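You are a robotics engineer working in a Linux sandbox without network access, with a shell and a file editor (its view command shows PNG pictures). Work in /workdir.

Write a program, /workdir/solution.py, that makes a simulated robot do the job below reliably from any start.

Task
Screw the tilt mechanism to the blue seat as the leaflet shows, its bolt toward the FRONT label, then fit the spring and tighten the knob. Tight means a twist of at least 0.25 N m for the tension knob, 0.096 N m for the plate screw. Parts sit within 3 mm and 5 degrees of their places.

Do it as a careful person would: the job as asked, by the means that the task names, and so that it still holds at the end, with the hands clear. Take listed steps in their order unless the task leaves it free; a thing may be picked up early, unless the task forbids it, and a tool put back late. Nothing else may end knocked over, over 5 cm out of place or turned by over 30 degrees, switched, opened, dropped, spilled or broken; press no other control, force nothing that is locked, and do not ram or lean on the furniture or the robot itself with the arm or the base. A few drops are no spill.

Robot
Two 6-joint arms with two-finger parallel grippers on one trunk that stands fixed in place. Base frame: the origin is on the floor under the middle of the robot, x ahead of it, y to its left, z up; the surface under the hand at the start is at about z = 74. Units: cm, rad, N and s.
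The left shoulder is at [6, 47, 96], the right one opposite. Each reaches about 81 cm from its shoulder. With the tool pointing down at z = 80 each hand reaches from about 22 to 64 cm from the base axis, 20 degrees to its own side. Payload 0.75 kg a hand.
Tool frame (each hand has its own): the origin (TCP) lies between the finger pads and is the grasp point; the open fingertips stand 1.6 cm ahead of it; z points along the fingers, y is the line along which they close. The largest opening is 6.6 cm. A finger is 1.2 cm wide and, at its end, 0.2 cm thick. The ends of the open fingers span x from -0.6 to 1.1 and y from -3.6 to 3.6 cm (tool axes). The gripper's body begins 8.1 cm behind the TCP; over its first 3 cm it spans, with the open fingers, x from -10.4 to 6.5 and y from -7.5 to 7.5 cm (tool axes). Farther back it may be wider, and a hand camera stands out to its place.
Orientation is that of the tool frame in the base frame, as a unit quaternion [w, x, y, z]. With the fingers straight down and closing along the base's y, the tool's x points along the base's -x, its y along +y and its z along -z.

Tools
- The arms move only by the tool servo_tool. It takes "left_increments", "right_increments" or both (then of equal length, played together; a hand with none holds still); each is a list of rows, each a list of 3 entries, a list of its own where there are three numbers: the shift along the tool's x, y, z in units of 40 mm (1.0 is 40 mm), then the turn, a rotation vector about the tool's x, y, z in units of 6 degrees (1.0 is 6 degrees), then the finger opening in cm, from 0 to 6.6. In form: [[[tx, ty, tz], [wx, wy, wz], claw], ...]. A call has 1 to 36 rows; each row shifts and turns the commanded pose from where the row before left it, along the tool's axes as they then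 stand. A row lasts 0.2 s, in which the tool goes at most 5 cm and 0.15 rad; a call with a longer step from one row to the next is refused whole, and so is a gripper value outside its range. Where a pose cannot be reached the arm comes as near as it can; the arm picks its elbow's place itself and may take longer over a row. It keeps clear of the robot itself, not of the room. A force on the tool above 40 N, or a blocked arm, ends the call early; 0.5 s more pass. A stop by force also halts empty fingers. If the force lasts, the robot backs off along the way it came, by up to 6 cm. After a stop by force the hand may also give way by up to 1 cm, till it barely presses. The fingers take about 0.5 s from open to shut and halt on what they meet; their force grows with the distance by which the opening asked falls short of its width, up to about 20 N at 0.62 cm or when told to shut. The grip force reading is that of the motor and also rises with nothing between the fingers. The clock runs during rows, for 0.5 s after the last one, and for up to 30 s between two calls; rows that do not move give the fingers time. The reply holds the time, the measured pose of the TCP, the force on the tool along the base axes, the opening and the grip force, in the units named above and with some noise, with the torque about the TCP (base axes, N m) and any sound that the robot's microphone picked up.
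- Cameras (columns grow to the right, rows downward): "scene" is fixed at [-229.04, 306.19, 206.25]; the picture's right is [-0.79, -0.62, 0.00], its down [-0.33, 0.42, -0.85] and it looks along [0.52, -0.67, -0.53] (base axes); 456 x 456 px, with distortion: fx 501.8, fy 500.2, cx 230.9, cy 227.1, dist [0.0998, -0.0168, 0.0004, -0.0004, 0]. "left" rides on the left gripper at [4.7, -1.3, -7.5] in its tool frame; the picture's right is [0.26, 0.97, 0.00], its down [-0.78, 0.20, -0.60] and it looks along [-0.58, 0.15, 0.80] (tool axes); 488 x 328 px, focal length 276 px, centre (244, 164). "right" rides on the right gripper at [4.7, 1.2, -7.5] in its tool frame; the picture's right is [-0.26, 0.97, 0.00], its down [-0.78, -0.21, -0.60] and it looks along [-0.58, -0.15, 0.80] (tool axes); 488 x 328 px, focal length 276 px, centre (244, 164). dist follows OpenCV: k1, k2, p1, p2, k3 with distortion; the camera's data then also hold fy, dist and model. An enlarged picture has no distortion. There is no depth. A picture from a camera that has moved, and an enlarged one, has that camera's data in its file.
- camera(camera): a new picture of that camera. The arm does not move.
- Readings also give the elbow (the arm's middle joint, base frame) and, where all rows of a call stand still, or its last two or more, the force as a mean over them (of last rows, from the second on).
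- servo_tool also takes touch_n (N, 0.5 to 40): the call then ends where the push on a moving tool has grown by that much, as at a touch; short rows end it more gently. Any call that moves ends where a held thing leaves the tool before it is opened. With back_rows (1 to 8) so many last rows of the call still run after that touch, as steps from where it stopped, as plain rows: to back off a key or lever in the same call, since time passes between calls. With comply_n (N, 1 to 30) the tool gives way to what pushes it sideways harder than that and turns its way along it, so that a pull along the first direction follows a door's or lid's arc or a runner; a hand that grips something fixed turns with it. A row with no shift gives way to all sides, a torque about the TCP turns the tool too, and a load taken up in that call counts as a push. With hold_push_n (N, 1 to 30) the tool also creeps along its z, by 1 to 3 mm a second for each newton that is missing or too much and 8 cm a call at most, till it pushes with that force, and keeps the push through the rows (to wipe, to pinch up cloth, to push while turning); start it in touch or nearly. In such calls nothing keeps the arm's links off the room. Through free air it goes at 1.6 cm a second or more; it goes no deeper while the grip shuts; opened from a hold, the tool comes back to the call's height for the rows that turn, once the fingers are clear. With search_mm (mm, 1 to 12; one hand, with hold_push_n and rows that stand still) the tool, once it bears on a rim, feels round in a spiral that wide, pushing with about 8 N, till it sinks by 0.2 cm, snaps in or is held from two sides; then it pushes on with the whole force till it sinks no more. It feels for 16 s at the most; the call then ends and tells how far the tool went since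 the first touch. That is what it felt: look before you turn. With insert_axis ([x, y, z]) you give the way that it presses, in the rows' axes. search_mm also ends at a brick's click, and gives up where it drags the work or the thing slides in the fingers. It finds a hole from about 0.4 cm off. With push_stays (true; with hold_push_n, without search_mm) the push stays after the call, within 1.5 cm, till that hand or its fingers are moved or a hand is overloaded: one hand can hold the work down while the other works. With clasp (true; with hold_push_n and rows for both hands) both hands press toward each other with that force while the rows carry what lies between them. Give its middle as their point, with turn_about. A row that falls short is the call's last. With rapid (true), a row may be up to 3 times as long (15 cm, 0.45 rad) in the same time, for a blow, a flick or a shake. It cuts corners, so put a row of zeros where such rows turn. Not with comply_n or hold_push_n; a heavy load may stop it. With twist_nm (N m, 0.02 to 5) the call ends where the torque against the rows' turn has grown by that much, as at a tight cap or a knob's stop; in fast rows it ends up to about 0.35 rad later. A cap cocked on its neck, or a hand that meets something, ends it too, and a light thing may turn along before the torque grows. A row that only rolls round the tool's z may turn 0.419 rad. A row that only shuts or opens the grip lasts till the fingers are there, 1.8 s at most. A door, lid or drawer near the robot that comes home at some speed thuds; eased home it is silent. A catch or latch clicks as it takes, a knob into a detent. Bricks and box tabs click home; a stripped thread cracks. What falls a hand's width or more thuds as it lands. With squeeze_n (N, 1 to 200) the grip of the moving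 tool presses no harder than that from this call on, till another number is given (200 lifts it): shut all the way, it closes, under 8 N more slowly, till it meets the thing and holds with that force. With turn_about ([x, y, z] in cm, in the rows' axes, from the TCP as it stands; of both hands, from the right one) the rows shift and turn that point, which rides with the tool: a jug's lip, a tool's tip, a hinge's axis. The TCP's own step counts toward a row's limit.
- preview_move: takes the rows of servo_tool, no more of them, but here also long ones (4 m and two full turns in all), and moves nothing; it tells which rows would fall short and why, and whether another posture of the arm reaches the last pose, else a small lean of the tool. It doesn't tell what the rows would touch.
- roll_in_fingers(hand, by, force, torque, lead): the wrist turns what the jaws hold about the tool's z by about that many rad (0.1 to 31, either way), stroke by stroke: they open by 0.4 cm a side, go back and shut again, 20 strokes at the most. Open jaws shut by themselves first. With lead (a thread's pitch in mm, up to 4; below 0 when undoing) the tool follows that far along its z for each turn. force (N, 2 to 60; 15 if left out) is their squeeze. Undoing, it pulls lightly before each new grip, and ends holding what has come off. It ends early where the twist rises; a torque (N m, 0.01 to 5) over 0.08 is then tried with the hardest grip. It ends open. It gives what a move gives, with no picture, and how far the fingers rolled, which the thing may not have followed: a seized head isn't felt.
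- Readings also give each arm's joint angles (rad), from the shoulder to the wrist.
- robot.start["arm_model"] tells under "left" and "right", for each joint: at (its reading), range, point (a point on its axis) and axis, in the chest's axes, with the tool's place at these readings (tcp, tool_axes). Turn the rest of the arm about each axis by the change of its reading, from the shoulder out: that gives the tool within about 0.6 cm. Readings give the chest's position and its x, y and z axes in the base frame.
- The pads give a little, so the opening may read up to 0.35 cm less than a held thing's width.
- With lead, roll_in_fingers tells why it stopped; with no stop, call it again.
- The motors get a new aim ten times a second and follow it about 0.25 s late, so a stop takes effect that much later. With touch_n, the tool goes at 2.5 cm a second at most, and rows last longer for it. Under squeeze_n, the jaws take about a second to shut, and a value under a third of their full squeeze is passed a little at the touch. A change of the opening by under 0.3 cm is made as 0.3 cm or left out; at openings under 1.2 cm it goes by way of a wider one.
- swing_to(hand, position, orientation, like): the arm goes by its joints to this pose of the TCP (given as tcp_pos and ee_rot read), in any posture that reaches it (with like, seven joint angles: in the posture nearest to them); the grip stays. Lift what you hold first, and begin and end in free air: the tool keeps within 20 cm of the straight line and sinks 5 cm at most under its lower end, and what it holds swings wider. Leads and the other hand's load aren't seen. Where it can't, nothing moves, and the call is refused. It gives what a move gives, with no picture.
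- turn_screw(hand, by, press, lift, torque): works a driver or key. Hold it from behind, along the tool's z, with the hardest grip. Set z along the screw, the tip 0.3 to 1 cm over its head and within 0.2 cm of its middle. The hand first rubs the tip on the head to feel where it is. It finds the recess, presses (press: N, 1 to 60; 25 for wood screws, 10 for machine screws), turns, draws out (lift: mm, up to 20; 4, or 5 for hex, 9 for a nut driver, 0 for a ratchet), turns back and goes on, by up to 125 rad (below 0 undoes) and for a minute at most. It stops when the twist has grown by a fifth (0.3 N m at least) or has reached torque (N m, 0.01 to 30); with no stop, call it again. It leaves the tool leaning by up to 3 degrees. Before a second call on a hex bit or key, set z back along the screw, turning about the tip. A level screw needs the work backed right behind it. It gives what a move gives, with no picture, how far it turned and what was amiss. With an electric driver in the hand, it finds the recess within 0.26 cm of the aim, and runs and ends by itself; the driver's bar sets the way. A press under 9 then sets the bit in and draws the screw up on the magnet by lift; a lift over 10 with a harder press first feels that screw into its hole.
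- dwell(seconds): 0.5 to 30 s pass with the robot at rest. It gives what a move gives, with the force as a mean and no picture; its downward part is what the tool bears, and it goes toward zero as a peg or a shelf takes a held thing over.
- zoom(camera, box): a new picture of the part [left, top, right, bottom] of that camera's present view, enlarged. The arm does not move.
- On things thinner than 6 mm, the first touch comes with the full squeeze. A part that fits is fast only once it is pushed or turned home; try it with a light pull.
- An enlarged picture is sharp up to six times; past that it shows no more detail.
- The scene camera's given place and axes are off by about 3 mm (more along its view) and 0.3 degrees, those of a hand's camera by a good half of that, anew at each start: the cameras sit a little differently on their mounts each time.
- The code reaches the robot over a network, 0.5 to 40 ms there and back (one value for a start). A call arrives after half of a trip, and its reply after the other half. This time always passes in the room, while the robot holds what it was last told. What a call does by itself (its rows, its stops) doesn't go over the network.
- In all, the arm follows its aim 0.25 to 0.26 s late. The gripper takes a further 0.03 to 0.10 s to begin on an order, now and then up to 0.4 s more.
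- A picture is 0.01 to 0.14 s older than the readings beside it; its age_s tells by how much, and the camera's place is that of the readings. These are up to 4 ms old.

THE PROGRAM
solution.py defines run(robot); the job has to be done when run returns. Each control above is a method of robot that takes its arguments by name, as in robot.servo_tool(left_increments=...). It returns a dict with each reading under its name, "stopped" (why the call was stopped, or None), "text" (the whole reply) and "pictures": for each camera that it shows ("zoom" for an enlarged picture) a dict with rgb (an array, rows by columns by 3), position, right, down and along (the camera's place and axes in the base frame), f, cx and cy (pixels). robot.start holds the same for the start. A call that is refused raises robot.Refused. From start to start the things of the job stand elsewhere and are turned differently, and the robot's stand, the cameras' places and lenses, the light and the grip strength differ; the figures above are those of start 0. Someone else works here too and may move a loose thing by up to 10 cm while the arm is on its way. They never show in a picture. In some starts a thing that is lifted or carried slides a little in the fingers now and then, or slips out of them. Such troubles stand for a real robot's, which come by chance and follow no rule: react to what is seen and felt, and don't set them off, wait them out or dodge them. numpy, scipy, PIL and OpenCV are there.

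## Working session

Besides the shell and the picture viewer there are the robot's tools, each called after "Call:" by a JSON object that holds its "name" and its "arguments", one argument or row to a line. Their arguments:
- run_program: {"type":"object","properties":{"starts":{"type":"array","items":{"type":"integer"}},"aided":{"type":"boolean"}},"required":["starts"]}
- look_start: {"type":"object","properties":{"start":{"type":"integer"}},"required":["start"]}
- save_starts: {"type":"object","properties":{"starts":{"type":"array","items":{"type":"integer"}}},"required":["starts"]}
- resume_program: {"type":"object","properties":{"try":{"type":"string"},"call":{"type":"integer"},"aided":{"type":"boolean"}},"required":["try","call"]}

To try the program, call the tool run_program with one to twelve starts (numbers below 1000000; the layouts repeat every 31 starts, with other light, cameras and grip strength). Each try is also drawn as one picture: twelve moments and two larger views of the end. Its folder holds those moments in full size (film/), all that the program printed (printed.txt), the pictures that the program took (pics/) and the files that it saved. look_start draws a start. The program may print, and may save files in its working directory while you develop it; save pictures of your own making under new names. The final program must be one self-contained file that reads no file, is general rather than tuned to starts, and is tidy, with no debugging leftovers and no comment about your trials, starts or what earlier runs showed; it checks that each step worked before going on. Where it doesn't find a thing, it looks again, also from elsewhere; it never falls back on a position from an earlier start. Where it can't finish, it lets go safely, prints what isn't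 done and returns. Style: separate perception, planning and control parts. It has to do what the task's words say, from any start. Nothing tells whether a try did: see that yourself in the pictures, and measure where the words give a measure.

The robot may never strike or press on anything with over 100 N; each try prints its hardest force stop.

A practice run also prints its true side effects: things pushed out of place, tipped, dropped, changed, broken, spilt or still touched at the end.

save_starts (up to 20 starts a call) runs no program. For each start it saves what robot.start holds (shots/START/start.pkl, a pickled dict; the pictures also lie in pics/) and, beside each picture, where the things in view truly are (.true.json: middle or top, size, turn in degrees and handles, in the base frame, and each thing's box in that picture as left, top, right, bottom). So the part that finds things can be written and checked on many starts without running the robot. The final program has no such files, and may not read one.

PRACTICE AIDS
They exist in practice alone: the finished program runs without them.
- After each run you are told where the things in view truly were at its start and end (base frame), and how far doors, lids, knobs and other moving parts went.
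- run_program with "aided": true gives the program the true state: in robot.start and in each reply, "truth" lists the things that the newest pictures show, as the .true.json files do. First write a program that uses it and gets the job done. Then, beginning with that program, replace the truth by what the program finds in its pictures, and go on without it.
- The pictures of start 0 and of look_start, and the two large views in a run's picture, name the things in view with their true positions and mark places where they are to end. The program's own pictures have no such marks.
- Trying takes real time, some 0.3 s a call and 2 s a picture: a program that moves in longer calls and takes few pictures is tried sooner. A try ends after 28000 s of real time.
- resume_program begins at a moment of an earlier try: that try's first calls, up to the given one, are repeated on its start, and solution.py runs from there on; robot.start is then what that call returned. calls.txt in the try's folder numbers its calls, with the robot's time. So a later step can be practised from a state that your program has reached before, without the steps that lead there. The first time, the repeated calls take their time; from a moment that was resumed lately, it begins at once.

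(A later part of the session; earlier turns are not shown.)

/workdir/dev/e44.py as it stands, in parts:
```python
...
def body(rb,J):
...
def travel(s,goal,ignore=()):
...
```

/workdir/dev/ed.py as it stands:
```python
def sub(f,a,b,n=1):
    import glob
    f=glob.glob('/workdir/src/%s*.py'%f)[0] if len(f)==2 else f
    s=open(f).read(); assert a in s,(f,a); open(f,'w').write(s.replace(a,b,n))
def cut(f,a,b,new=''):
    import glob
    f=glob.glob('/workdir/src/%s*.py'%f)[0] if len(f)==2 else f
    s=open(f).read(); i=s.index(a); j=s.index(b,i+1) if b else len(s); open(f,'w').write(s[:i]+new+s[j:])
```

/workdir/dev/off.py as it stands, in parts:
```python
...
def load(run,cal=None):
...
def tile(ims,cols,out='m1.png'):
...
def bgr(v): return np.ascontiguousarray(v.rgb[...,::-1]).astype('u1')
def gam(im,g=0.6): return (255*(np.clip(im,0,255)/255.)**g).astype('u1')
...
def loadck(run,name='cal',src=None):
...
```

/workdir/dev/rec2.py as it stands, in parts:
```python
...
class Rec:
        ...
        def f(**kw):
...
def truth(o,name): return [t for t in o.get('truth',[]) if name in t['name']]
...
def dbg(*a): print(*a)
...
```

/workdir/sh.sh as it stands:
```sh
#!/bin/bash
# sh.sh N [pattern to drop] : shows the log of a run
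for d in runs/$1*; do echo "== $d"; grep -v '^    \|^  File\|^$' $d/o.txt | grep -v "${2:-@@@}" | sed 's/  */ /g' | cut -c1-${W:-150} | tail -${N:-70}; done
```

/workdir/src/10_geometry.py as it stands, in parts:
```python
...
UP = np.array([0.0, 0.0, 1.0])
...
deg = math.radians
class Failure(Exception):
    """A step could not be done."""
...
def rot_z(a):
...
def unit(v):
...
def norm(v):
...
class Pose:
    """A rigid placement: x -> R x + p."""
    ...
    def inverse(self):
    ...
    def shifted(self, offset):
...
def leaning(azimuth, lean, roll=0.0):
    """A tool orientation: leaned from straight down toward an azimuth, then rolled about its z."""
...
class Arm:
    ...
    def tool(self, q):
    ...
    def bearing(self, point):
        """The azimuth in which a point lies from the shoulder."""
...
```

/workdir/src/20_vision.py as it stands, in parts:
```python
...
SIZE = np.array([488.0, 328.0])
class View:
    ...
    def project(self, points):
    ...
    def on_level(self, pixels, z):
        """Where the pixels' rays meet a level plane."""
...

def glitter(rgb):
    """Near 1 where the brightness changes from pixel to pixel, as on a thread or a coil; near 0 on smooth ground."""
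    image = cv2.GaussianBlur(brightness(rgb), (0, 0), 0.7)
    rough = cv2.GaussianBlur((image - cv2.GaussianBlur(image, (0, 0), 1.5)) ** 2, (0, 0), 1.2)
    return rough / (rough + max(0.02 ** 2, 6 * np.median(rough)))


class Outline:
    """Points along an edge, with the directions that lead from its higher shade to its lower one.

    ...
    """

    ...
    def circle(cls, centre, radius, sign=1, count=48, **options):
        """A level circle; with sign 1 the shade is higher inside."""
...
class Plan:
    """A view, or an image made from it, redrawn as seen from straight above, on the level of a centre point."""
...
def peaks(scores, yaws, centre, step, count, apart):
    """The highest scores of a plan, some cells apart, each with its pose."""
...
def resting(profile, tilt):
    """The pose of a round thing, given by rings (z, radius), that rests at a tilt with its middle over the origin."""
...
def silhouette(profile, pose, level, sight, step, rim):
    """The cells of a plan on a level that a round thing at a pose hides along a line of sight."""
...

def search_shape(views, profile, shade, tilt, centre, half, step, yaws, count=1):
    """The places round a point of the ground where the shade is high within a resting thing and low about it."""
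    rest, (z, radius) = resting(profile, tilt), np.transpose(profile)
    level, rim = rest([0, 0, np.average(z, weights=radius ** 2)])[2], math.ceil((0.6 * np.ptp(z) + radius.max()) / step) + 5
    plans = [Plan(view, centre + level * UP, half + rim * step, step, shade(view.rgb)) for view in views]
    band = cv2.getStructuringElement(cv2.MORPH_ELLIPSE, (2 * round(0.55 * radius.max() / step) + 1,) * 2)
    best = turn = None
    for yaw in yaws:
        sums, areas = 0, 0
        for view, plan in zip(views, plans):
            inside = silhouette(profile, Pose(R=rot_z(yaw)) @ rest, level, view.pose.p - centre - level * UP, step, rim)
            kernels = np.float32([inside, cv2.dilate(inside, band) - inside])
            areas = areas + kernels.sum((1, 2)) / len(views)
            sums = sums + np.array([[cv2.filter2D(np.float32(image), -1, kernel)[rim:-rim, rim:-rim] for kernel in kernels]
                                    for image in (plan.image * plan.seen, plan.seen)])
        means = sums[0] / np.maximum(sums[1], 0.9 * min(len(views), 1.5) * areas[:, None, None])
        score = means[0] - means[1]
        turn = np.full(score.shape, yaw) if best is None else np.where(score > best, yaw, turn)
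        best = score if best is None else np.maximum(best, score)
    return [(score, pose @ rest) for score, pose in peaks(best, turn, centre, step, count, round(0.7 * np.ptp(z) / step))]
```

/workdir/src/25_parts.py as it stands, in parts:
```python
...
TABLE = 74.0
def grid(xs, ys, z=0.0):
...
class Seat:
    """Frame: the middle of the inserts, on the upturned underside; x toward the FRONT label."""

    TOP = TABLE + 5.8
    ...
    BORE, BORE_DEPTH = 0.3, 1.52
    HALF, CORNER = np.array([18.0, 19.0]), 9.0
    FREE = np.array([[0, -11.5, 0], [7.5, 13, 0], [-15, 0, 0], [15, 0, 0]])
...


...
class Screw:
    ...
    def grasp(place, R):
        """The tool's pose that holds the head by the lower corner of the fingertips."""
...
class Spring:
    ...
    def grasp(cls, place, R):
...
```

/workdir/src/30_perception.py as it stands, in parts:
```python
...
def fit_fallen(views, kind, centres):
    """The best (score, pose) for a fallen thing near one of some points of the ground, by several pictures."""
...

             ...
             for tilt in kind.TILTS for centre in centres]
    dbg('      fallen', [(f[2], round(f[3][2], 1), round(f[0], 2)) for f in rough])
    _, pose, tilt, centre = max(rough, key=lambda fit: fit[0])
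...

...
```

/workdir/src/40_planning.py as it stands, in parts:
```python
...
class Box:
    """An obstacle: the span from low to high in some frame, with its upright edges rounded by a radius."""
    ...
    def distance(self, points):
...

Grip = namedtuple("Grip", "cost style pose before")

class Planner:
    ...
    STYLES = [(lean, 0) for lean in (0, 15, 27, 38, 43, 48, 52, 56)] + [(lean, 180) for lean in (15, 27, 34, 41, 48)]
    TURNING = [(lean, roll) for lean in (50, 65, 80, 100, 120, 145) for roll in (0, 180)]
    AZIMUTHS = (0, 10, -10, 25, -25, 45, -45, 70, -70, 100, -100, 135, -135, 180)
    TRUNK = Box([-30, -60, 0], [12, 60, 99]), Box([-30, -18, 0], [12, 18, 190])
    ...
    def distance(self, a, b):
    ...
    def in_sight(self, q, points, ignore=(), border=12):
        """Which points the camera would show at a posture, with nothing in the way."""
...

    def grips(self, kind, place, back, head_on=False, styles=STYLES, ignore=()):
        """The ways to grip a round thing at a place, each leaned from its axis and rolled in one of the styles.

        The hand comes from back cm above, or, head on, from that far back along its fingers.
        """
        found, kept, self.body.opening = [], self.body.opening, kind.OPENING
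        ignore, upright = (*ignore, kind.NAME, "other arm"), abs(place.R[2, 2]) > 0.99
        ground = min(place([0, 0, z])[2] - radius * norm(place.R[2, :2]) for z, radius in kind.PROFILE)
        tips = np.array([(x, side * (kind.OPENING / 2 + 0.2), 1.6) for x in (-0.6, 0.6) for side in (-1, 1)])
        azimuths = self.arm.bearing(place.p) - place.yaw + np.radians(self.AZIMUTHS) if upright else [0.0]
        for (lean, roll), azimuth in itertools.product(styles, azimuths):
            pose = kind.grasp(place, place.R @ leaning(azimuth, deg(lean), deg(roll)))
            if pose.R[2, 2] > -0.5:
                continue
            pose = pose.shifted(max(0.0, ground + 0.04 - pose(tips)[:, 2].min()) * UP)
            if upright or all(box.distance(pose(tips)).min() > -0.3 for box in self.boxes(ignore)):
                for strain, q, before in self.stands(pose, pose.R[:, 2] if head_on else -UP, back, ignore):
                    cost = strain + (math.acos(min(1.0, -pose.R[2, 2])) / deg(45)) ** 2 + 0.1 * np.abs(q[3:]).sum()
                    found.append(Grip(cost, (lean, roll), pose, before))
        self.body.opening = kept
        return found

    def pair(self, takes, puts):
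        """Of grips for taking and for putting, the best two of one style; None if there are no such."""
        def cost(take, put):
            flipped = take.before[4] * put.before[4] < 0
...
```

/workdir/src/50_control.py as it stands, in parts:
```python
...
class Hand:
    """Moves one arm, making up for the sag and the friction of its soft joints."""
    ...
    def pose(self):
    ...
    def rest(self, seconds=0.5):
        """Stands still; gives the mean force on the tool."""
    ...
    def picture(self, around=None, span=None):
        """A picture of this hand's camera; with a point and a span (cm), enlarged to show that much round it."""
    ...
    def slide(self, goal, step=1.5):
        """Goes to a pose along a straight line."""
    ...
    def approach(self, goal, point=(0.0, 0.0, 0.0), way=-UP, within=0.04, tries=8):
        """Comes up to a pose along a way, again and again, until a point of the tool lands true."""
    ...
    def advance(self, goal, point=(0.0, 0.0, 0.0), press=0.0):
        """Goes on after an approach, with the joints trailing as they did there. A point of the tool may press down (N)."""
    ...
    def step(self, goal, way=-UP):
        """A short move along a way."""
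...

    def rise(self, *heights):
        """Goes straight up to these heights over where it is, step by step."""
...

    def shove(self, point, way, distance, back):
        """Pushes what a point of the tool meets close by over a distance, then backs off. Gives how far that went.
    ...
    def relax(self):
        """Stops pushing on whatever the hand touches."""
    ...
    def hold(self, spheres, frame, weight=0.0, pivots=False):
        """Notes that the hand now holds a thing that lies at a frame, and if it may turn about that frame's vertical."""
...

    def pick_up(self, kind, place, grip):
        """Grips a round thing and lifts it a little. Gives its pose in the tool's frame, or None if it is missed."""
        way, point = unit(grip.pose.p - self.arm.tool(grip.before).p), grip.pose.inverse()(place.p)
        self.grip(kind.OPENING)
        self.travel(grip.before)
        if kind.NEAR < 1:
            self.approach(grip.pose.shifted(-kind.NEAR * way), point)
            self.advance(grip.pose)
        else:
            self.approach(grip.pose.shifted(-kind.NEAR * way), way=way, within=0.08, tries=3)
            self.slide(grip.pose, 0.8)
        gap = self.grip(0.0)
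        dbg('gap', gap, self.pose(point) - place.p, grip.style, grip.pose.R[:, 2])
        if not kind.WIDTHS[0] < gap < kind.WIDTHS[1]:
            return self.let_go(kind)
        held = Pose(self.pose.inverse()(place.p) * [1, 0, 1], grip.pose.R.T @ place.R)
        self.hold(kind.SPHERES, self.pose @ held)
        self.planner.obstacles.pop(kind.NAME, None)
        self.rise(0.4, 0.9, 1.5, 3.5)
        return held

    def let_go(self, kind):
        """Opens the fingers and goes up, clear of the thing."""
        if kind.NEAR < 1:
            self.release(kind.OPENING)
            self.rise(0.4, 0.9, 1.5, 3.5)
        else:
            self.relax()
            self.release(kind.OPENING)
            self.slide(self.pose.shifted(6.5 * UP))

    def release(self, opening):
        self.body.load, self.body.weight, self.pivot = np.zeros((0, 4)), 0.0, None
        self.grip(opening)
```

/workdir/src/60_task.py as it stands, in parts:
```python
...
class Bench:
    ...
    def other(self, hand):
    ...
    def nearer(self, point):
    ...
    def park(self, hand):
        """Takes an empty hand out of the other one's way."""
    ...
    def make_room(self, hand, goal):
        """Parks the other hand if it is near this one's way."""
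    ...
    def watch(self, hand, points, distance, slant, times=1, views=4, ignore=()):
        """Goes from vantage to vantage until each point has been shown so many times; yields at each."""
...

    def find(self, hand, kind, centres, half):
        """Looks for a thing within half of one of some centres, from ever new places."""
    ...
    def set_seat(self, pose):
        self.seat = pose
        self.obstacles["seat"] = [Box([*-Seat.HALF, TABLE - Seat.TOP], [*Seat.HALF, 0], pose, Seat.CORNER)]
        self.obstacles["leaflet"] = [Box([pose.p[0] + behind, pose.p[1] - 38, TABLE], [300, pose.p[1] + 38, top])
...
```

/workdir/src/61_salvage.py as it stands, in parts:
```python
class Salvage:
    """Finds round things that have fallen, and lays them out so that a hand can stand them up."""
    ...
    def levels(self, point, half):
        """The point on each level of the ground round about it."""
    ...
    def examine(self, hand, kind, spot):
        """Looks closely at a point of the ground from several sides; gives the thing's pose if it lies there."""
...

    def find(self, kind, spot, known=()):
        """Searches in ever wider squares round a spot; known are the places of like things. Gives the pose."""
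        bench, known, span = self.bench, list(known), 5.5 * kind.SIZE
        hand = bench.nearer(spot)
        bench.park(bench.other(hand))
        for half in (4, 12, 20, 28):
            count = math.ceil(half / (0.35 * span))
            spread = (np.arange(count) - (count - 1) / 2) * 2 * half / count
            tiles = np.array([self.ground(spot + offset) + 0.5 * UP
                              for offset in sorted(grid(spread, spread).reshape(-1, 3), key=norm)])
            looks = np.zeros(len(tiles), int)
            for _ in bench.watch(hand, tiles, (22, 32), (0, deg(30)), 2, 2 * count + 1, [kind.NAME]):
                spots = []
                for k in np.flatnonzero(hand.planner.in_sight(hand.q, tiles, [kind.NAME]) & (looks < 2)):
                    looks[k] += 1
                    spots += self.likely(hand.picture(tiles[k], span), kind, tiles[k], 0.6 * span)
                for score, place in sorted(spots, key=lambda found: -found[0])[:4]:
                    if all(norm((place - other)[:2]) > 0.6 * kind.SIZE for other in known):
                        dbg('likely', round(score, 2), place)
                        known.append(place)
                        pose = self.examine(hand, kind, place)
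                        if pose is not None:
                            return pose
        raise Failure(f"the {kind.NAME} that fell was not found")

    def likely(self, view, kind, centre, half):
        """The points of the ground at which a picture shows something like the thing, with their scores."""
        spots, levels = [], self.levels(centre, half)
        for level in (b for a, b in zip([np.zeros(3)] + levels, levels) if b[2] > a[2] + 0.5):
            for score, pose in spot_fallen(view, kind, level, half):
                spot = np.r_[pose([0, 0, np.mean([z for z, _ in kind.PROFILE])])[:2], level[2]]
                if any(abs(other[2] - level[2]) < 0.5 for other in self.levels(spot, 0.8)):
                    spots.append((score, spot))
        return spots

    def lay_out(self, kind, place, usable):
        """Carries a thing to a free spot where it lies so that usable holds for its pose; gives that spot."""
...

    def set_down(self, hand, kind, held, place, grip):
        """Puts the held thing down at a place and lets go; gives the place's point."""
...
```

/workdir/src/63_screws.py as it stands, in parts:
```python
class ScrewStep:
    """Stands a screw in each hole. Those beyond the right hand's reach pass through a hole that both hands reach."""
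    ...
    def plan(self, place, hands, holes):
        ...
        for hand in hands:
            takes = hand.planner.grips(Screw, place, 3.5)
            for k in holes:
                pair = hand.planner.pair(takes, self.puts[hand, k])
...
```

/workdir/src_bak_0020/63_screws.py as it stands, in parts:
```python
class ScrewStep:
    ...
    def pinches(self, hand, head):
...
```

```bash
cd /workdir; ls -d runs/082*; N=90 ./sh.sh 082 'travel\|likely'
```

```text
runs/082_start53
== runs/082_start53
#183 [99. 0.2 0.1 0.4 0.1 99. 0.4 0.1] 3 [1, 0, 2, 3]
#187 head 0.97 [-0.02 0.02 0. ]
#187 bring right 3 [-0.229 -0.121 -0.966] [-0.162 -0.202 -0.966]
#196 gap 0.95 [-0.037 0.031 -0.077] (15, 180) [-0.229 -0.121 -0.966]
#204 SLIPPED at [ 34.7 -18.8 86.5] 0.0 [('tension spri', [32.2, -26.6, 76.0], 0), ('plate screw', [33.6, -21.2, 75.0], 0)]
#207 TROUBLE [ 34.731 -18.793 86.521]
#225 fallen [(0, np.float64(74.0), 0.62), (79, np.float64(74.0), 0.31), (180, np.float64(74.0), 0.39)]
#225 examine screw [ 33.931 -21.193 74. ] 0.61 (array([ 33.988, -21.193, 76. ]), array([0., 0., 1.]))
#225 bring right 0 [ 0. 0. -1.] [ 0. 0. -1.]
#234 gap 0.95 [-0.21 -0.102 -0.147] (0, 0) [ 0. 0. -1.]
#246 sink 0 0.0 0 [-0.022 -0.01 -0.57 ]
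#256 head 0.84 [-0.04 -0.04 0. ]
#256 stands 0 [ 49.581 -12.705 81.1 ]
#261 head 0.97 [-0.14 0.02 0. ]
#261 bring right 3 [-0.211 -0.149 -0.966] [-0.162 -0.202 -0.966]
#272 gap 0.95 [-0.092 -0.007 -0.061] (15, 180) [-0.211 -0.149 -0.966]
#280 SLIPPED at [ 34. -16.6 86.3] 0.0 [('tension spri', [32.2, -26.6, 76.0], 0), ('plate screw', [33.7, -18.7, 74.4], 79)]
#283 TROUBLE [ 34.043 -16.609 86.347]
#302 fallen [(0, np.float64(79.8), 0.08), (0, np.float64(80.1), 0.08), (79, np.float64(79.8), 0.33), (79, np.float64(80.1), 0.23), (180, np.float64(79
#302 examine screw [ 38.161 -12.849 79.8 ] 0.35 (array([ 40.397, -13.003, 80.457]), array([ 0.979, -0.068, 0.191]))
#313 fallen [(0, np.float64(79.8), 0.16), (0, np.float64(80.1), 0.18), (79, np.float64(79.8), 0.27), (79, np.float64(80.1), 0.26), (180, np.float64(79
#313 examine screw [ 34.649 -12.808 79.8 ] 0.28 (array([ 35.04 , -12.745, 80.457]), array([-0.981, 0.034, 0.191]))
#328 fallen [(0, np.float64(79.8), 0.15), (0, np.float64(80.1), 0.14), (79, np.float64(79.8), 0.38), (79, np.float64(80.1), 0.34), (180, np.float64(79
#328 examine screw [ 42.489 -13.128 79.8 ] 0.41 (array([ 42.09 , -13.179, 80.457]), array([ 0.972, -0.137, 0.191]))
#338 fallen [(0, np.float64(79.8), 0.11), (79, np.float64(79.8), 0.22), (180, np.float64(79.8), 0.15)]
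#338 examine screw [ 26.104 -13.558 79.8 ] 0.23 (array([ 26.491, -14.297, 80.457]), array([-0.669, 0.718, 0.191]))
#363 fallen [(0, np.float64(79.8), 0.21), (0, np.float64(80.1), 0.19), (79, np.float64(79.8), 0.32), (79, np.float64(80.1), 0.25), (180, np.float64(79
#363 examine screw [ 34.243 -11.609 79.8 ] 0.33 (array([ 34.719, -12.803, 80.457]), array([-0.981, 0.034, 0.191]))
#373 fallen [(0, np.float64(74.0), 0.26), (79, np.float64(74.0), 0.27), (180, np.float64(74.0), 0.24)]
#373 examine screw [ 31.763 -25.725 74. ] 0.27 (array([ 31.361, -26.473, 74.657]), array([-0.774, -0.604, 0.191]))
#394 fallen [(0, np.float64(80.1), 0.1), (0, np.float64(83.8), 0.1), (79, np.float64(80.1), 0.21), (79, np.float64(83.8), 0.2), (180, np.float64(80.1)
#394 examine screw [40.544 -4.621 83.8 ] 0.22 (array([40.857, -3.988, 80.737]), array([-0.287, -0.939, 0.191]))
#403 fallen [(0, np.float64(80.1), 0.18), (0, np.float64(83.8), 0.18), (79, np.float64(80.1), 0.26), (79, np.float64(83.8), 0.3), (180, np.float64(80.
#403 examine screw [39.822 -2.046 79.8 ] 0.3 (array([40.645, -3.427, 84.457]), array([-0.034, -0.981, 0.191]))
#423 fallen [(0, np.float64(79.8), 0.19), (0, np.float64(80.1), 0.17), (79, np.float64(79.8), 0.32), (79, np.float64(80.1), 0.3), (180, np.float64(79.
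#423 examine screw [ 45.304 -13.77 79.8 ] 0.34 (array([ 47.803, -14.048, 80.457]), array([ 0.956, -0.221, 0.191]))
#443 fallen [(0, np.float64(80.1), 0.1), (0, np.float64(83.8), 0.1), (79, np.float64(80.1), 0.19), (79, np.float64(83.8), 0.23), (180, np.float64(80.1
#443 examine screw [45.422 -7.806 79.8 ] 0.27 (array([45.209, -5.185, 84.457]), array([0.187, 0.964, 0.191]))
#464 examine screw [ 33.616 -36.556 74. ] 0.0 None
#506 fallen [(0, np.float64(74.0), 0.22), (0, np.float64(79.8), 0.11), (79, np.float64(74.0), 0.44), (79, np.float64(79.8), 0.2), (180, np.float64(74.
#506 examine screw [ 34.09 -18.715 74. ] 0.45 (array([ 34.99 , -18.481, 74.657]), array([0.928, 0.32 , 0.191]))
#506 Traceback (most recent call last):
<run_path>.Failure: the screw that fell is out of reach
#506 real 288 s, 324 calls
```

```bash
cd /workdir && cat > t64.py <<'E'
exec(open('dev/off.py').read())
run,ck,src=sys.argv[1:4]; ids=[int(a) for a in sys.argv[4:]]
J,V,L=loadck('runs/'+run,ck,'runs/'+src)
ids=[max(j for j in V if j<=i) for i in ids]; print(ids,[V[i].pose.p.round(1) for i in ids])
tile([gam(bgr(V[i]),0.7) for i in ids],3 if len(ids)!=4 else 2)
E
python t64.py 082_start53 right 079_start53 289 292 302 328 503 506
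```

```text
[289, 291, 302, 328, 503, 506] [array([ 29.1, -19.8, 101.2]), array([ 29.1, -19.8, 101.2]), array([ 41.6, -24.4,  96.4]), array([ 36.6, -21.1,  95.4]), array([ 25.8, -22.9,  95.8]), array([ 39.7, -27.2,  93. ])]
```

View /workdir/m1.png

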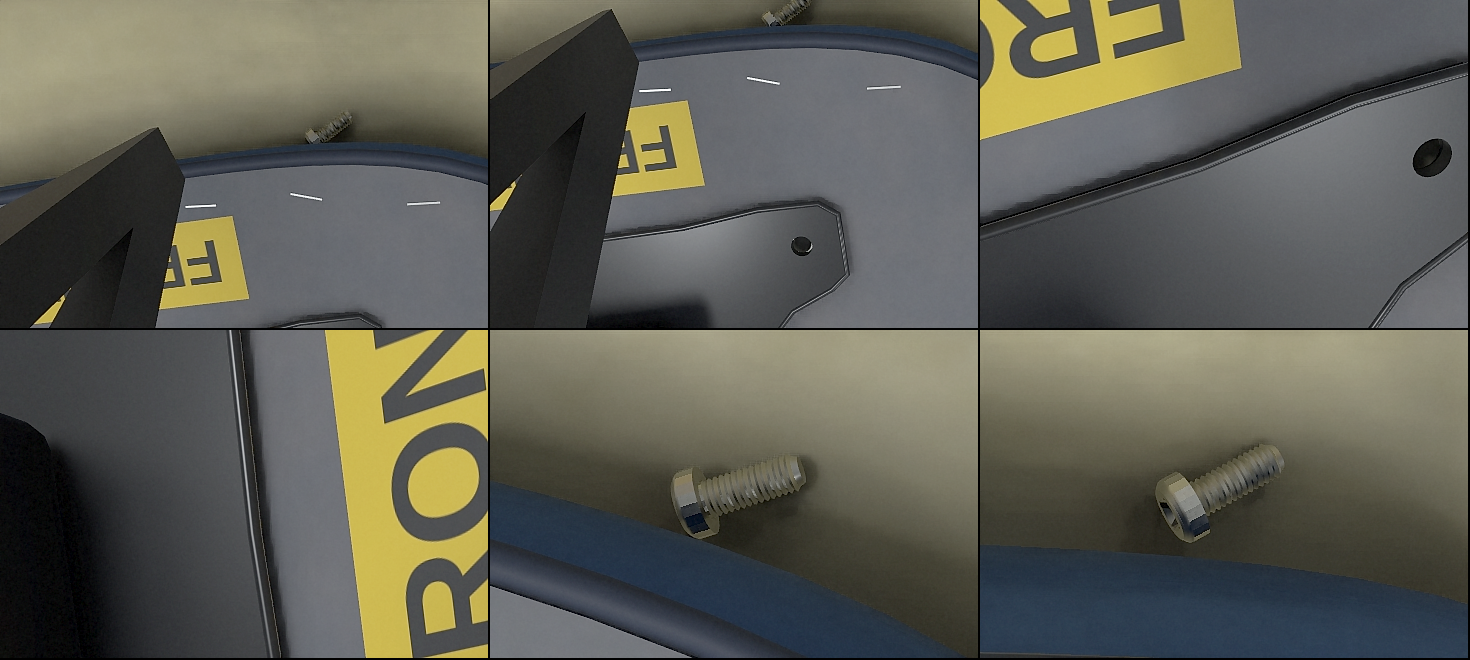

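```bash
cd /workdir && cat > t65.py <<'E'
exec(open('dev/off.py').read())
import glob
for run in ('082_start53','079_start42','079_start19','079_start34','079_start51','079_start32'):
    L=pickle.load(open('runs/%s/log.pkl'%run,'rb'))
    for cam in ('left','right'):
        P=[list(o['pictures'].values())[0]['rgb'].astype('f4').mean(-1) for n,kw,o in L if n=='zoom' and kw['camera']==cam][:12]
        if not P: continue
        B=[];R=[]
        for im in P:
            a=cv2.GaussianBlur(im,(0,0),0.7); b=cv2.GaussianBlur(a,(0,0),1.5); B.append(b.ravel()); R.append(cv2.GaussianBlur((a-b)**2,(0,0),1.2).ravel()**0.5)
        B=np.concatenate(B);R=np.concatenate(R)
        print(run,cam,[round(float(np.median(R[(B>lo)&(B<=hi)])),2) if ((B>lo)&(B<=hi)).sum()>3000 else None for lo,hi in ((0,20),(20,40),(40,60),(60,90),(90,130),(130,180),(180,255))])
J,V,L=loadck('runs/082_start53','right','runs/079_start53')
ims=[]
for i in (289,328,506):
    im=V[i].rgb.mean(-1); a=cv2.GaussianBlur(im,(0,0),0.7); b=cv2.GaussianBlur(a,(0,0),1.5); r=cv2.GaussianBlur((a-b)**2,(0,0),1.2)
    ims.append(255*glitter(V[i].rgb)); t=8*np.median(r); ims.append(255*r*r/(r*r+t*t))
tile(ims[0::2]+ims[1::2],3)
E
python t65.py
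```

```text
082_start53 right [0.4, 0.49, 0.46, 0.4, 0.42, 0.41, 10.95]
079_start42 left [1.39, 0.77, 0.29, 0.3, 0.3, 0.28, 0.52]
079_start42 right [0.35, 0.36, 0.39, 0.4, 0.35, 0.36, 2.74]
079_start19 left [None, 1.17, 0.59, 0.6, 0.6, 0.57, 0.59]
079_start19 right [None, 0.35, 0.43, 0.45, 0.37, 0.34, 0.34]
079_start34 left [1.14, 0.85, 0.87, 0.91, 0.87, 0.84, 12.6]
079_start34 right [None, 0.84, 3.39, 0.83, 0.75, 0.76, 7.55]
079_start51 left [None, 0.36, 0.33, 0.35, 0.34, 0.33, 7.59]
079_start51 right [None, 0.9, 0.78, 0.62, 0.54, 0.54, 2.41]
079_start32 left [None, 0.9, 0.94, 0.94, 0.89, 0.9, 0.92]
079_start32 right [0.3, 0.33, 1.26, 0.36, 0.28, 0.28, 3.41]
```

View /workdir/m1.png

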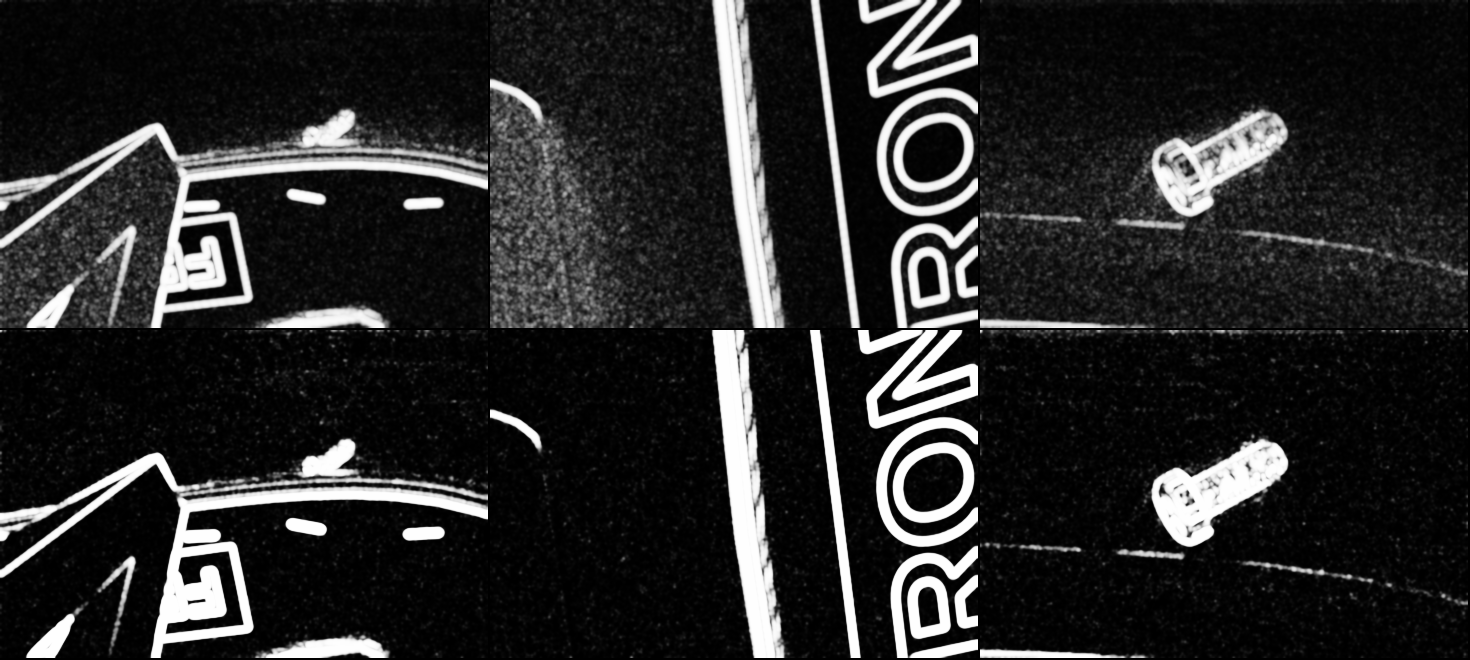

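```bash
cd /workdir && cat > t66.py <<'E'
exec(open('dev/off.py').read())
J,V,L=loadck('runs/082_start53','right','runs/079_start53')
print(J.seat.inverse()([34.99,-18.481,74.657]),J.seat.inverse()([33.13,-19.1,74.3]),truth(L[204][2],'seat'))
J,V,L=loadck('runs/079_start53','right')
best=sorted((v for v in V.values() if v.f<280),key=lambda v:v.pose.p[2])[:6]
ims=[]
for v in best:
    im=gam(bgr(v),0.7); print(v.i,v.pose.p.round(1))
    for z,col in ((0,(0,255,0)),(-5.8,(0,0,255))):
        pts=np.array([[sx*(9+9*math.cos(a)),sy*(10+9*math.sin(a)),z] for sx in(1,-1) for sy in (1,-1) for a in np.linspace(0,math.pi/2,10)]+[[x,y,z] for x in np.arange(-9,9.1,1.5) for y in (19,-19)]+[[x,y,z] for y in np.arange(-10,10.1,2) for x in (18,-18)])
        for uv in v.project(J.seat(pts)):
            if abs(uv).max()<2000: cv2.circle(im,tuple(uv.astype(int).tolist()),1,col,-1)
    ims.append(im)
tile(ims,3)
E
python t66.py
```

```text
[17.709 -6.498 -5.143] [18.505 -8.289 -5.5  ] [{'name': 'blue typist seat', 'centre': [42.8, -1.5, 76.9], 'size': [36.0, 38.0, 5.8], 'yaw': -96.0, 'tilt': 0, 'foot_top_z': [74.0, 79.8]}]
132 [45.9 45.8 89.7]
550 [ 27.8 -27.7  91.9]
600 [ 28.7 -35.9  92.6]
75 [25.6 -7.9 95.1]
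14 [26.4  2.3 95.3]
21 [46.4  4.9 95.7]
```

View /workdir/m1.png

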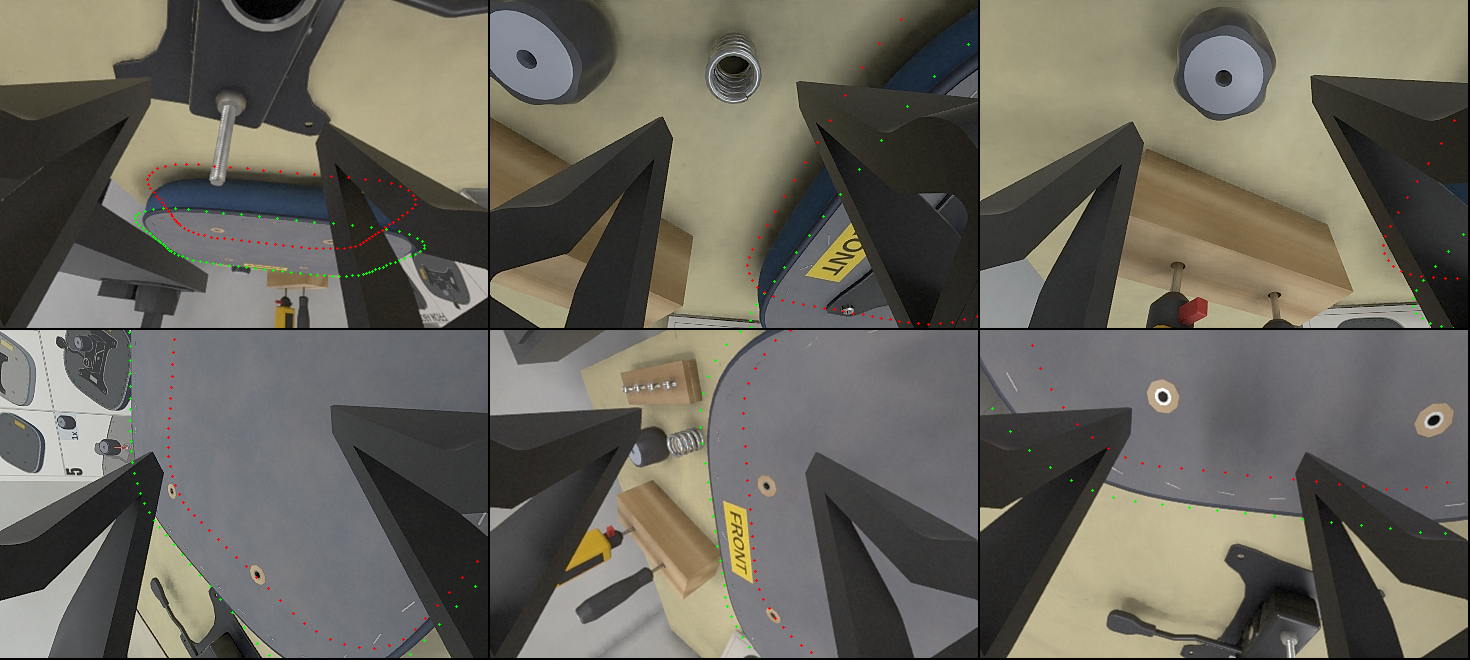

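```bash
cd /workdir && python - <<'E'
exec(open('dev/ed.py').read())
cut('20','def glitter','class Outline:','''def glitter(rgb):
    """Near 1 where the brightness changes from pixel to pixel, as on a thread or a coil; near 0 on smooth ground."""
    image = cv2.GaussianBlur(rgb.mean(-1), (0, 0), 0.7)
    rough = cv2.GaussianBlur((image - cv2.GaussianBlur(image, (0, 0), 1.5)) ** 2, (0, 0), 1.2) ** 2
    return rough / (rough + 60 * np.percentile(rough[::3, ::3], 35) + 0.3)


''')
cut('20','def search_shape',None,'''def search_shape(views, profile, shade, tilt, centre, half, step, yaws, count=1):
    """The places round a point of the ground where the shade is high within a resting thing and low about it."""
    rest, (z, radius) = resting(profile, tilt), np.transpose(profile)
    level = rest([0, 0, np.average(z, weights=radius ** 2)])[2]
    rim = math.ceil((0.75 * np.ptp(z) + 1.6 * radius.max()) / step)
    plans = [Plan(view, centre + level * UP, half + rim * step, step, shade(view.rgb)) for view in views]
    images = [np.where(plan.seen, plan.image, np.float32(0.3)) for plan in plans]
    band = cv2.getStructuringElement(cv2.MORPH_ELLIPSE, (2 * round(0.55 * radius.max() / step) + 1,) * 2)
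    longer = [(z.min() - 0.4 * np.ptp(z), radius.min()), (z.max() + 0.4 * np.ptp(z), radius.min())]
    best = turn = None
    for yaw in yaws:
        score, pose = 0.0, Pose(R=rot_z(yaw)) @ rest
        for view, image in zip(views, images):
            inside, line = (silhouette(rings, pose, level, view.pose.p - centre - level * UP, step, rim)
                            for rings in (profile, longer))
            around = cv2.dilate(inside, band)
            within, beside, beyond = (cv2.filter2D(image, -1, np.float32(mask) / max(mask.sum(), 8))[rim:-rim, rim:-rim]
                                      for mask in (inside, around - inside, line > around))
            score = score + (within - np.maximum(beside, 0.7 * beyond)) / len(views)
        turn = np.full(score.shape, yaw) if best is None else np.where(score > best, yaw, turn)
        best = score if best is None else np.maximum(best, score)
    return [(score, pose @ rest) for score, pose in peaks(best, turn, centre, step, count, round(0.7 * np.ptp(z) / step))]
''')
sub('25',"HALF, CORNER = np.array([18.0, 19.0]), 9.0","BOXES = [((-18, -19, -4.2), (18, 19, 0)), ((-16.8, -17.8, -5.8), (16.8, 17.8, 0))]\n    CORNER = 10.0")
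sub('60',"[Box([*-Seat.HALF, TABLE - Seat.TOP], [*Seat.HALF, 0], pose, Seat.CORNER)]","[Box(low, high, pose, Seat.CORNER) for low, high in Seat.BOXES]")
sub('40','''    TURNING = [(lean, roll) for lean in (50, 65, 80, 100, 120, 145) for roll in (0, 180)]
''','')
cut('40','    def grips(self','    def pair(self','''    def grips(self, kind, place, back, head_on=False, styles=STYLES, ignore=()):
        """The ways to grip a round thing at a place, each leaned from its axis and rolled in one of the styles."""
        azimuths = self.arm.bearing(place.p) - place.yaw + np.radians(self.AZIMUTHS) if place.R[2, 2] > 0.99 else [0.0]
        return [grip._replace(style=style) for style, azimuth in itertools.product(styles, azimuths) for grip in self.reaches(
            kind, place, kind.grasp(place, place.R @ leaning(azimuth, *np.radians(style))), kind.OPENING, back, head_on, ignore)]

    def reaches(self, kind, place, pose, opening, back, head_on, ignore=()):
        """The grips that bring the open fingers to a pose round a thing, or as low as the ground under it lets them.

        The hand comes from back cm above, or, head on, from that far back along its fingers.
        """
        ignore = (*ignore, kind.NAME, "other arm")
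        ground = min(place([0, 0, z])[2] - radius * norm(place.R[2, :2]) for z, radius in kind.PROFILE)
        tips = np.array([(x, side * (opening / 2 + 0.2), 1.6) for x in (-0.6, 0.6) for side in (-1, 1)])
        pose = pose.shifted(max(0.0, ground + 0.04 - pose(tips)[:, 2].min()) * UP)
        if pose.R[2, 2] > -0.5 or (place.R[2, 2] < 0.99 and any(box.distance(pose(tips)).min() < -0.3 for box in self.boxes(ignore))):
            return []
        kept, self.body.opening = self.body.opening, opening
        stands = self.stands(pose, pose.R[:, 2] if head_on else -UP, back, ignore)
        self.body.opening = kept
        lean = math.acos(min(1.0, -pose.R[2, 2]))
        return [Grip(strain + (lean / deg(45)) ** 2 + 0.1 * np.abs(q[3:]).sum(), pose, before, opening, None)
                for strain, q, before in stands]

''')
sub('40','"cost style pose before"','"cost pose before opening style"')
cut('50','    def pick_up','    def release','''    def pick_up(self, kind, place, grip):
        """Grips a round thing and lifts it a little. Gives its pose in the tool's frame, or None if it is missed."""
        way, point = unit(grip.pose.p - self.arm.tool(grip.before).p), grip.pose.inverse()(place.p)
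        self.grip(grip.opening)
        self.travel(grip.before)
        if kind.NEAR < 1:
            self.approach(grip.pose.shifted(-kind.NEAR * way), point, way)
            self.advance(grip.pose)
        else:
            self.approach(grip.pose.shifted(-kind.NEAR * way), way=way, within=0.08, tries=3)
            self.slide(grip.pose, 0.8)
        gap, out = self.grip(0.0), UP if place.R[2, 2] > 0.99 else -way
        dbg('gap', gap, self.pose(point) - place.p, grip.style, grip.pose.R[:, 2])
        if not (kind.WIDTHS[0] < gap < kind.WIDTHS[1] if grip.style else gap > 0.5 * kind.WIDTHS[0]):
            return self.let_go(kind, out)
        seen, meant = (pose.inverse()(place.p) for pose in (self.pose, grip.pose))
        held = Pose([seen[0], meant[1], seen[2]], grip.pose.R.T @ place.R)
        self.hold(kind.SPHERES, self.pose @ held)
        self.planner.obstacles.pop(kind.NAME, None)
        self.rise(0.4, 0.9, 1.5, 3.5, way=out)
        return held

    def let_go(self, kind, way=UP):
        """Opens the fingers and goes up, clear of the thing."""
        if kind.NEAR < 1:
            self.release(max(kind.OPENING, self.gap + 0.6))
            self.rise(0.4, 0.9, 1.5, 3.5, way=way)
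        else:
            self.relax()
            self.release(kind.OPENING)
            self.slide(self.pose.shifted(6.5 * way))

''')
cut('50','    def rise(self','    def shove','''    def rise(self, *heights, way=UP):
        """Goes straight up, or along another way, to these distances from where it is, step by step."""
        begin = self.pose
        for height in heights:
            self.step(begin.shifted(height * way), way)

''')
cut('61','    def find(self','    def likely','''    def find(self, kind, spot, known=()):
        """Searches ever wider squares round a spot, the likeliest places first; known are those of like things."""
        bench, known, span = self.bench, list(known), 5.5 * kind.SIZE
        hand, spots = bench.nearer(spot), []
        bench.park(bench.other(hand))

        def examined(least, count):
            for score, place in sorted(spots, key=lambda found: -found[0]):
                if count and score > least and all(norm((place - other)[:2]) > 0.6 * kind.SIZE for other in known):
                    dbg('likely', round(score, 2), place)
                    known.append(place)
                    count, pose = count - 1, self.examine(hand, kind, place)
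                    if pose is not None:
                        return pose
            return None

        for half in (5, 12, 20, 28):
            count = math.ceil(half / (0.35 * span))
            spread = (np.arange(count) - (count - 1) / 2) * 2 * half / count
            tiles = np.array([self.ground(spot + offset) + 0.5 * UP for offset in grid(spread, spread).reshape(-1, 3)])
            looks = np.zeros(len(tiles), int)
            for _ in bench.watch(hand, tiles, (22, 32), (0, deg(35)), 3, 2 * count + 1, [kind.NAME]):
                for k in np.flatnonzero(hand.planner.in_sight(hand.q, tiles, [kind.NAME]) & (looks < 3)):
                    looks[k] += 1
                    spots += [(score - norm((place - spot)[:2]) / 150, place)
                              for score, place in self.likely(hand.picture(tiles[k], span), kind, tiles[k], 0.6 * span)]
                if pose := examined(0.52, 2):
                    return pose
            if pose := examined(0.0, 4):
                return pose
        raise Failure(f"the {kind.NAME} that fell was not found")

''')
cut('61','    def lay_out','    def set_down','''    def pinches(self, hand, kind, place):
        """Any ways to get the fingers round a fallen thing, the best first: those that close across it."""
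        found, middle = [], place([0, 0, np.mean([z for z, _ in kind.PROFILE])])
        for azimuth, lean, roll in itertools.product(range(0, 360, 30), (8, 30, 48), (0, 180)):
            R = leaning(place.yaw + deg(azimuth), deg(lean), deg(roll))
            askew = abs(R[:, 1] @ place.R[:, 2])
            opening = min(Hand.OPEN, kind.OPENING + 0.5 * kind.SIZE * askew)
            pose = kind.grasp(place, R) if askew < 0.1 else Pose(middle - 1.2 * R[:, 2], R)
            found += [grip._replace(cost=grip.cost + 3 * askew)
                      for grip in hand.planner.reaches(kind, place, pose, opening, kind.NEAR + 2.5, True)]
        return sorted(found, key=lambda grip: grip.cost)

    def free_spots(self, kind, place):
        """Points of the ground with room round them: close to a place, else on the seat."""
        own = self.ground(place.p)
        spots = [own] + [own + 2.2 * kind.SIZE * rot_z(deg(angle))[:, 0] for angle in (0, 45, -45, 90, -90)]
        boxes = self.bench.right.planner.boxes([kind.NAME])
        return [spot for spot in spots + list(self.bench.seat(Seat.FREE)) if len(self.levels(spot, 0.6 * kind.SIZE)) == 1
                and abs(self.ground(spot)[2] - spot[2]) < 0.1 and min(box.distance(spot + 2.5 * UP) for box in boxes) > 2.1]

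    def lay_out(self, kind, place, usable):
        """Moves a fallen thing to a free spot where it lies so that usable holds for its pose; gives that spot."""
        bench = self.bench
        takes = [(hand, grip) for hand in (bench.right, bench.left) for grip in self.pinches(hand, kind, place)[:8]]
        tilts = min(math.acos(max(-1.0, place.R[2, 2])), deg(110)), deg(kind.TILTS[1])
        for spot, turn in itertools.product(self.free_spots(kind, place), (180, 140, 220, 90, 270, 0)):
            target, lying = (Pose(spot, rot_z(bench.nearer(spot).arm.bearing(spot) + deg(turn))) @ resting(kind.PROFILE, tilt)
                             for tilt in tilts)
            options = [(take.cost + put.cost + hand.planner.distance(take.before, put.before) / 150, hand, take, put)
                       for hand, take in takes for put in hand.planner.reaches(
                           kind, target, target @ place.inverse() @ take.pose, take.opening, kind.NEAR + 2.5, False)]
            if options and usable(lying):
                _, hand, take, put = min(options, key=lambda option: option[0])
                dbg('lay out', hand.name, spot, turn, take.cost)
                bench.make_room(hand, take.before)
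                held = hand.pick_up(kind, place, take)
                return place.p if held is None else self.set_down(hand, kind, held, target, put)
        raise Failure(f"the {kind.NAME} that fell is out of reach")

''')
sub('63','''            takes = hand.planner.grips(Screw, place, 3.5)
''','''            takes = hand.planner.grips(Screw, place, 3.5, head_on=place.R[2, 2] < 0.99)
''')
sub('30',"[(f[2], round(f[3][2], 1), round(f[0], 2)) for f in rough]","['%d/%.1f:%.2f' % (f[2], f[3][2], f[0]) for f in rough]")
E
cat > t67.py <<'E'
exec(open('dev/off.py').read())
J,V,L=loadck('runs/082_start53','right','runs/079_start53'); S=Salvage(J)
ids=sorted(V)
def last(i,n=3): return [V[j] for j in ids if j<=i][-n:]
for i,spot in ((225,[33.9,-21.2,74]),(302,[38.16,-12.85,79.8]),(328,[42.5,-13.1,79.8]),(373,[31.76,-25.7,74]),(403,[39.8,-2,79.8]),(506,[34.09,-18.7,74])):
    t=time.time(); s,p=fit_fallen(last(i),Screw,S.levels(np.array(spot),1.0)); print(i,round(s,2),p.p,p.R[:,2],'%.1fs'%(time.time()-t))
for i in [j for j in ids if 283<j<296 or 340<j<352]:
    v=V[i]; c=v.on_level(SIZE/2,77); c=S.ground(v.on_level(SIZE/2,S.ground(c)[2])); t=time.time()
    print(i,c.round(1),[(round(s,2),p.round(1).tolist()) for s,p in sorted(S.likely(v,Screw,c,6.6),key=lambda f:-f[0])[:4]],'%.1fs'%(time.time()-t))
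place=p; T=ScrewStep(J); t=time.time(); print(T.plan(place,(J.left,J.right),[1,2,3]),time.time()-t)
print([(round(g.cost,1),g.pose.R[:,2].round(1).tolist()) for g in S.pinches(J.right,Screw,place)][:8],time.time()-t); print(S.free_spots(Screw,place))
J,V,L=loadck('runs/081_start53','right','runs/079_start53')
for ids,c in (((330,334),(29.5,-24.9,74)),((341,344),(34.8,-0.9,79.8)),((347,352),(30.7,-7.5,79.8))):
    s,p=fit_fallen([V[i] for i in ids],Screw,[np.array(c)]); print(round(s,2),p.p,p.R[:,2])
E
python t67.py
```

```text
      fallen ['0/74.0:0.73', '79/74.0:0.37', '180/74.0:0.39']
225 0.71 [ 33.957 -21.229  76.   ] [0. 0. 1.] 0.7s
      fallen ['0/79.8:0.09', '0/80.1:0.09', '79/79.8:0.29', '79/80.1:0.21', '180/79.8:0.18', '180/80.1:0.15']
302 0.31 [ 37.983 -12.625  80.457] [-0.948  0.254  0.191] 1.8s
      fallen ['0/79.8:0.15', '0/80.1:0.14', '79/79.8:0.34', '79/80.1:0.30', '180/79.8:0.23', '180/80.1:0.22']
328 0.37 [ 41.276 -12.813  80.457] [-0.939  0.287  0.191] 1.7s
      fallen ['0/74.0:0.32', '79/74.0:0.36', '180/74.0:0.31']
373 0.36 [ 31.385 -26.277  74.657] [-0.832 -0.52   0.191] 1.2s
      fallen ['0/80.1:0.23', '0/83.8:0.12', '79/80.1:0.25', '79/83.8:0.19', '180/80.1:0.18', '180/83.8:0.18']
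403 0.26 [38.317 -1.634 80.737] [-0.254 -0.948  0.191] 1.8s
      fallen ['0/74.0:0.30', '0/79.8:0.09', '79/74.0:0.58', '79/79.8:0.12', '180/74.0:0.43', '180/79.8:0.11']
506 0.6 [ 34.99  -18.495  74.657] [0.928 0.32  0.191] 1.8s
288 [ 32.1 -18.6  74. ] [(0.59, [34.1, -18.7, 74.0]), (0.49, [32.9, -19.0, 79.8]), (0.48, [33.3, -19.1, 74.0]), (0.41, [32.5, -19.1, 79.8])] 0.6s
289 [ 36.2 -18.6  79.8] [(0.56, [34.1, -18.7, 74.0]), (0.5, [34.1, -12.8, 79.8]), (0.47, [32.8, -19.1, 79.8]), (0.45, [33.4, -19.1, 74.0])] 0.4s
290 [ 32.1 -14.5  79.8] [(0.61, [34.3, -11.8, 79.8]), (0.51, [34.1, -12.8, 79.8]), (0.48, [33.0, -18.9, 79.8]), (0.48, [33.1, -11.3, 79.8])] 0.4s
291 [ 36.2 -14.5  79.8] [(0.52, [34.1, -12.8, 79.8]), (0.49, [34.3, -11.8, 79.8]), (0.46, [35.3, -12.8, 79.8]), (0.46, [33.4, -10.2, 79.8])] 0.6s
294 [ 38.2 -12.8  80.1] [(0.41, [41.5, -13.2, 79.8]), (0.38, [39.6, -13.1, 79.8]), (0.37, [35.5, -13.0, 79.8])] 0.5s
341 [ 31.1 -19.6  74. ] [(0.53, [33.9, -18.9, 74.0]), (0.52, [31.9, -25.5, 74.0]), (0.49, [32.7, -18.7, 79.8]), (0.45, [31.9, -18.7, 79.8])] 0.6s
342 [ 37.2 -19.6  74. ] [(0.54, [34.1, -18.8, 74.0]), (0.5, [32.9, -18.6, 79.8]), (0.48, [32.6, -25.3, 74.0]), (0.47, [36.7, -13.0, 79.8])] 0.4s
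343 [ 31.1 -13.5  79.8] [(0.68, [34.3, -11.6, 79.8]), (0.54, [34.0, -12.7, 79.8]), (0.52, [33.1, -11.1, 79.8]), (0.49, [33.8, -9.8, 79.8])] 0.4s
344 [ 37.3 -13.5  79.8] [(0.53, [34.0, -12.7, 79.8]), (0.51, [33.6, -18.8, 74.0]), (0.5, [34.3, -11.6, 79.8]), (0.5, [33.0, -18.6, 79.8])] 0.6s
345 [ 31.1 -25.7  74. ] [(0.41, [33.6, -18.9, 74.0]), (0.41, [34.2, -26.4, 74.0]), (0.4, [32.3, -28.2, 74.0]), (0.38, [31.6, -26.8, 74.0])] 0.4s
346 [ 37.2 -25.7  74. ] [(0.41, [32.1, -27.9, 74.0]), (0.4, [34.1, -26.3, 74.0]), (0.37, [31.7, -26.8, 74.0]), (0.37, [33.0, -25.5, 74.0])] 0.4s
347 [ 25.  -19.6  74. ] [(0.38, [27.4, -13.9, 79.8]), (0.35, [25.7, -13.7, 79.8])] 0.6s
348 [ 43.3 -19.6  74. ] [(0.48, [42.0, -13.1, 79.8]), (0.46, [41.9, -13.3, 79.8]), (0.44, [42.8, -16.1, 79.8]), (0.41, [40.7, -15.9, 79.8])] 0.4s
349 [ 25.  -13.5  79.8] [(0.47, [24.0, -7.7, 79.8]), (0.46, [19.6, -16.4, 74.0]), (0.44, [25.8, -10.7, 79.8]), (0.42, [27.4, -13.9, 79.8])] 0.4s
350 [ 43.2 -13.6  79.8] [(0.47, [42.7, -13.2, 79.8]), (0.46, [38.0, -12.9, 79.8]), (0.45, [41.6, -17.7, 79.8]), (0.44, [37.7, -12.9, 79.8])] 0.6s
351 [31.1 -7.4 79.8] [(0.55, [33.1, -11.3, 79.8]), (0.44, [33.6, -9.8, 79.8]), (0.44, [35.2, -9.2, 79.8]), (0.4, [33.1, -10.5, 79.8])] 0.4s
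None 0.045851707458496094
[] 0.25954675674438477
[array([ 38.101, -15.383,  79.8  ]), array([ 34.99 , -14.095,  79.8  ]), array([31.73, -0.37, 79.8 ]), array([ 55.386, -10.212,  79.8  ]), array([44.631, 13.443, 79.8  ]), array([ 41.72 , -16.415,  79.8  ])]
      fallen ['0/74.0:0.46', '79/74.0:0.65', '180/74.0:0.55']
0.67 [ 28.913 -24.159  74.657] [-0.644  0.741  0.191]
      fallen ['0/79.8:0.46', '79/79.8:0.70', '180/79.8:0.55']
0.69 [35.466 -0.206 80.457] [0.694 0.694 0.191]
      fallen ['0/79.8:0.48', '79/79.8:0.71', '180/79.8:0.59']
0.73 [31.306 -6.706 80.457] [0.577 0.794 0.191]
```

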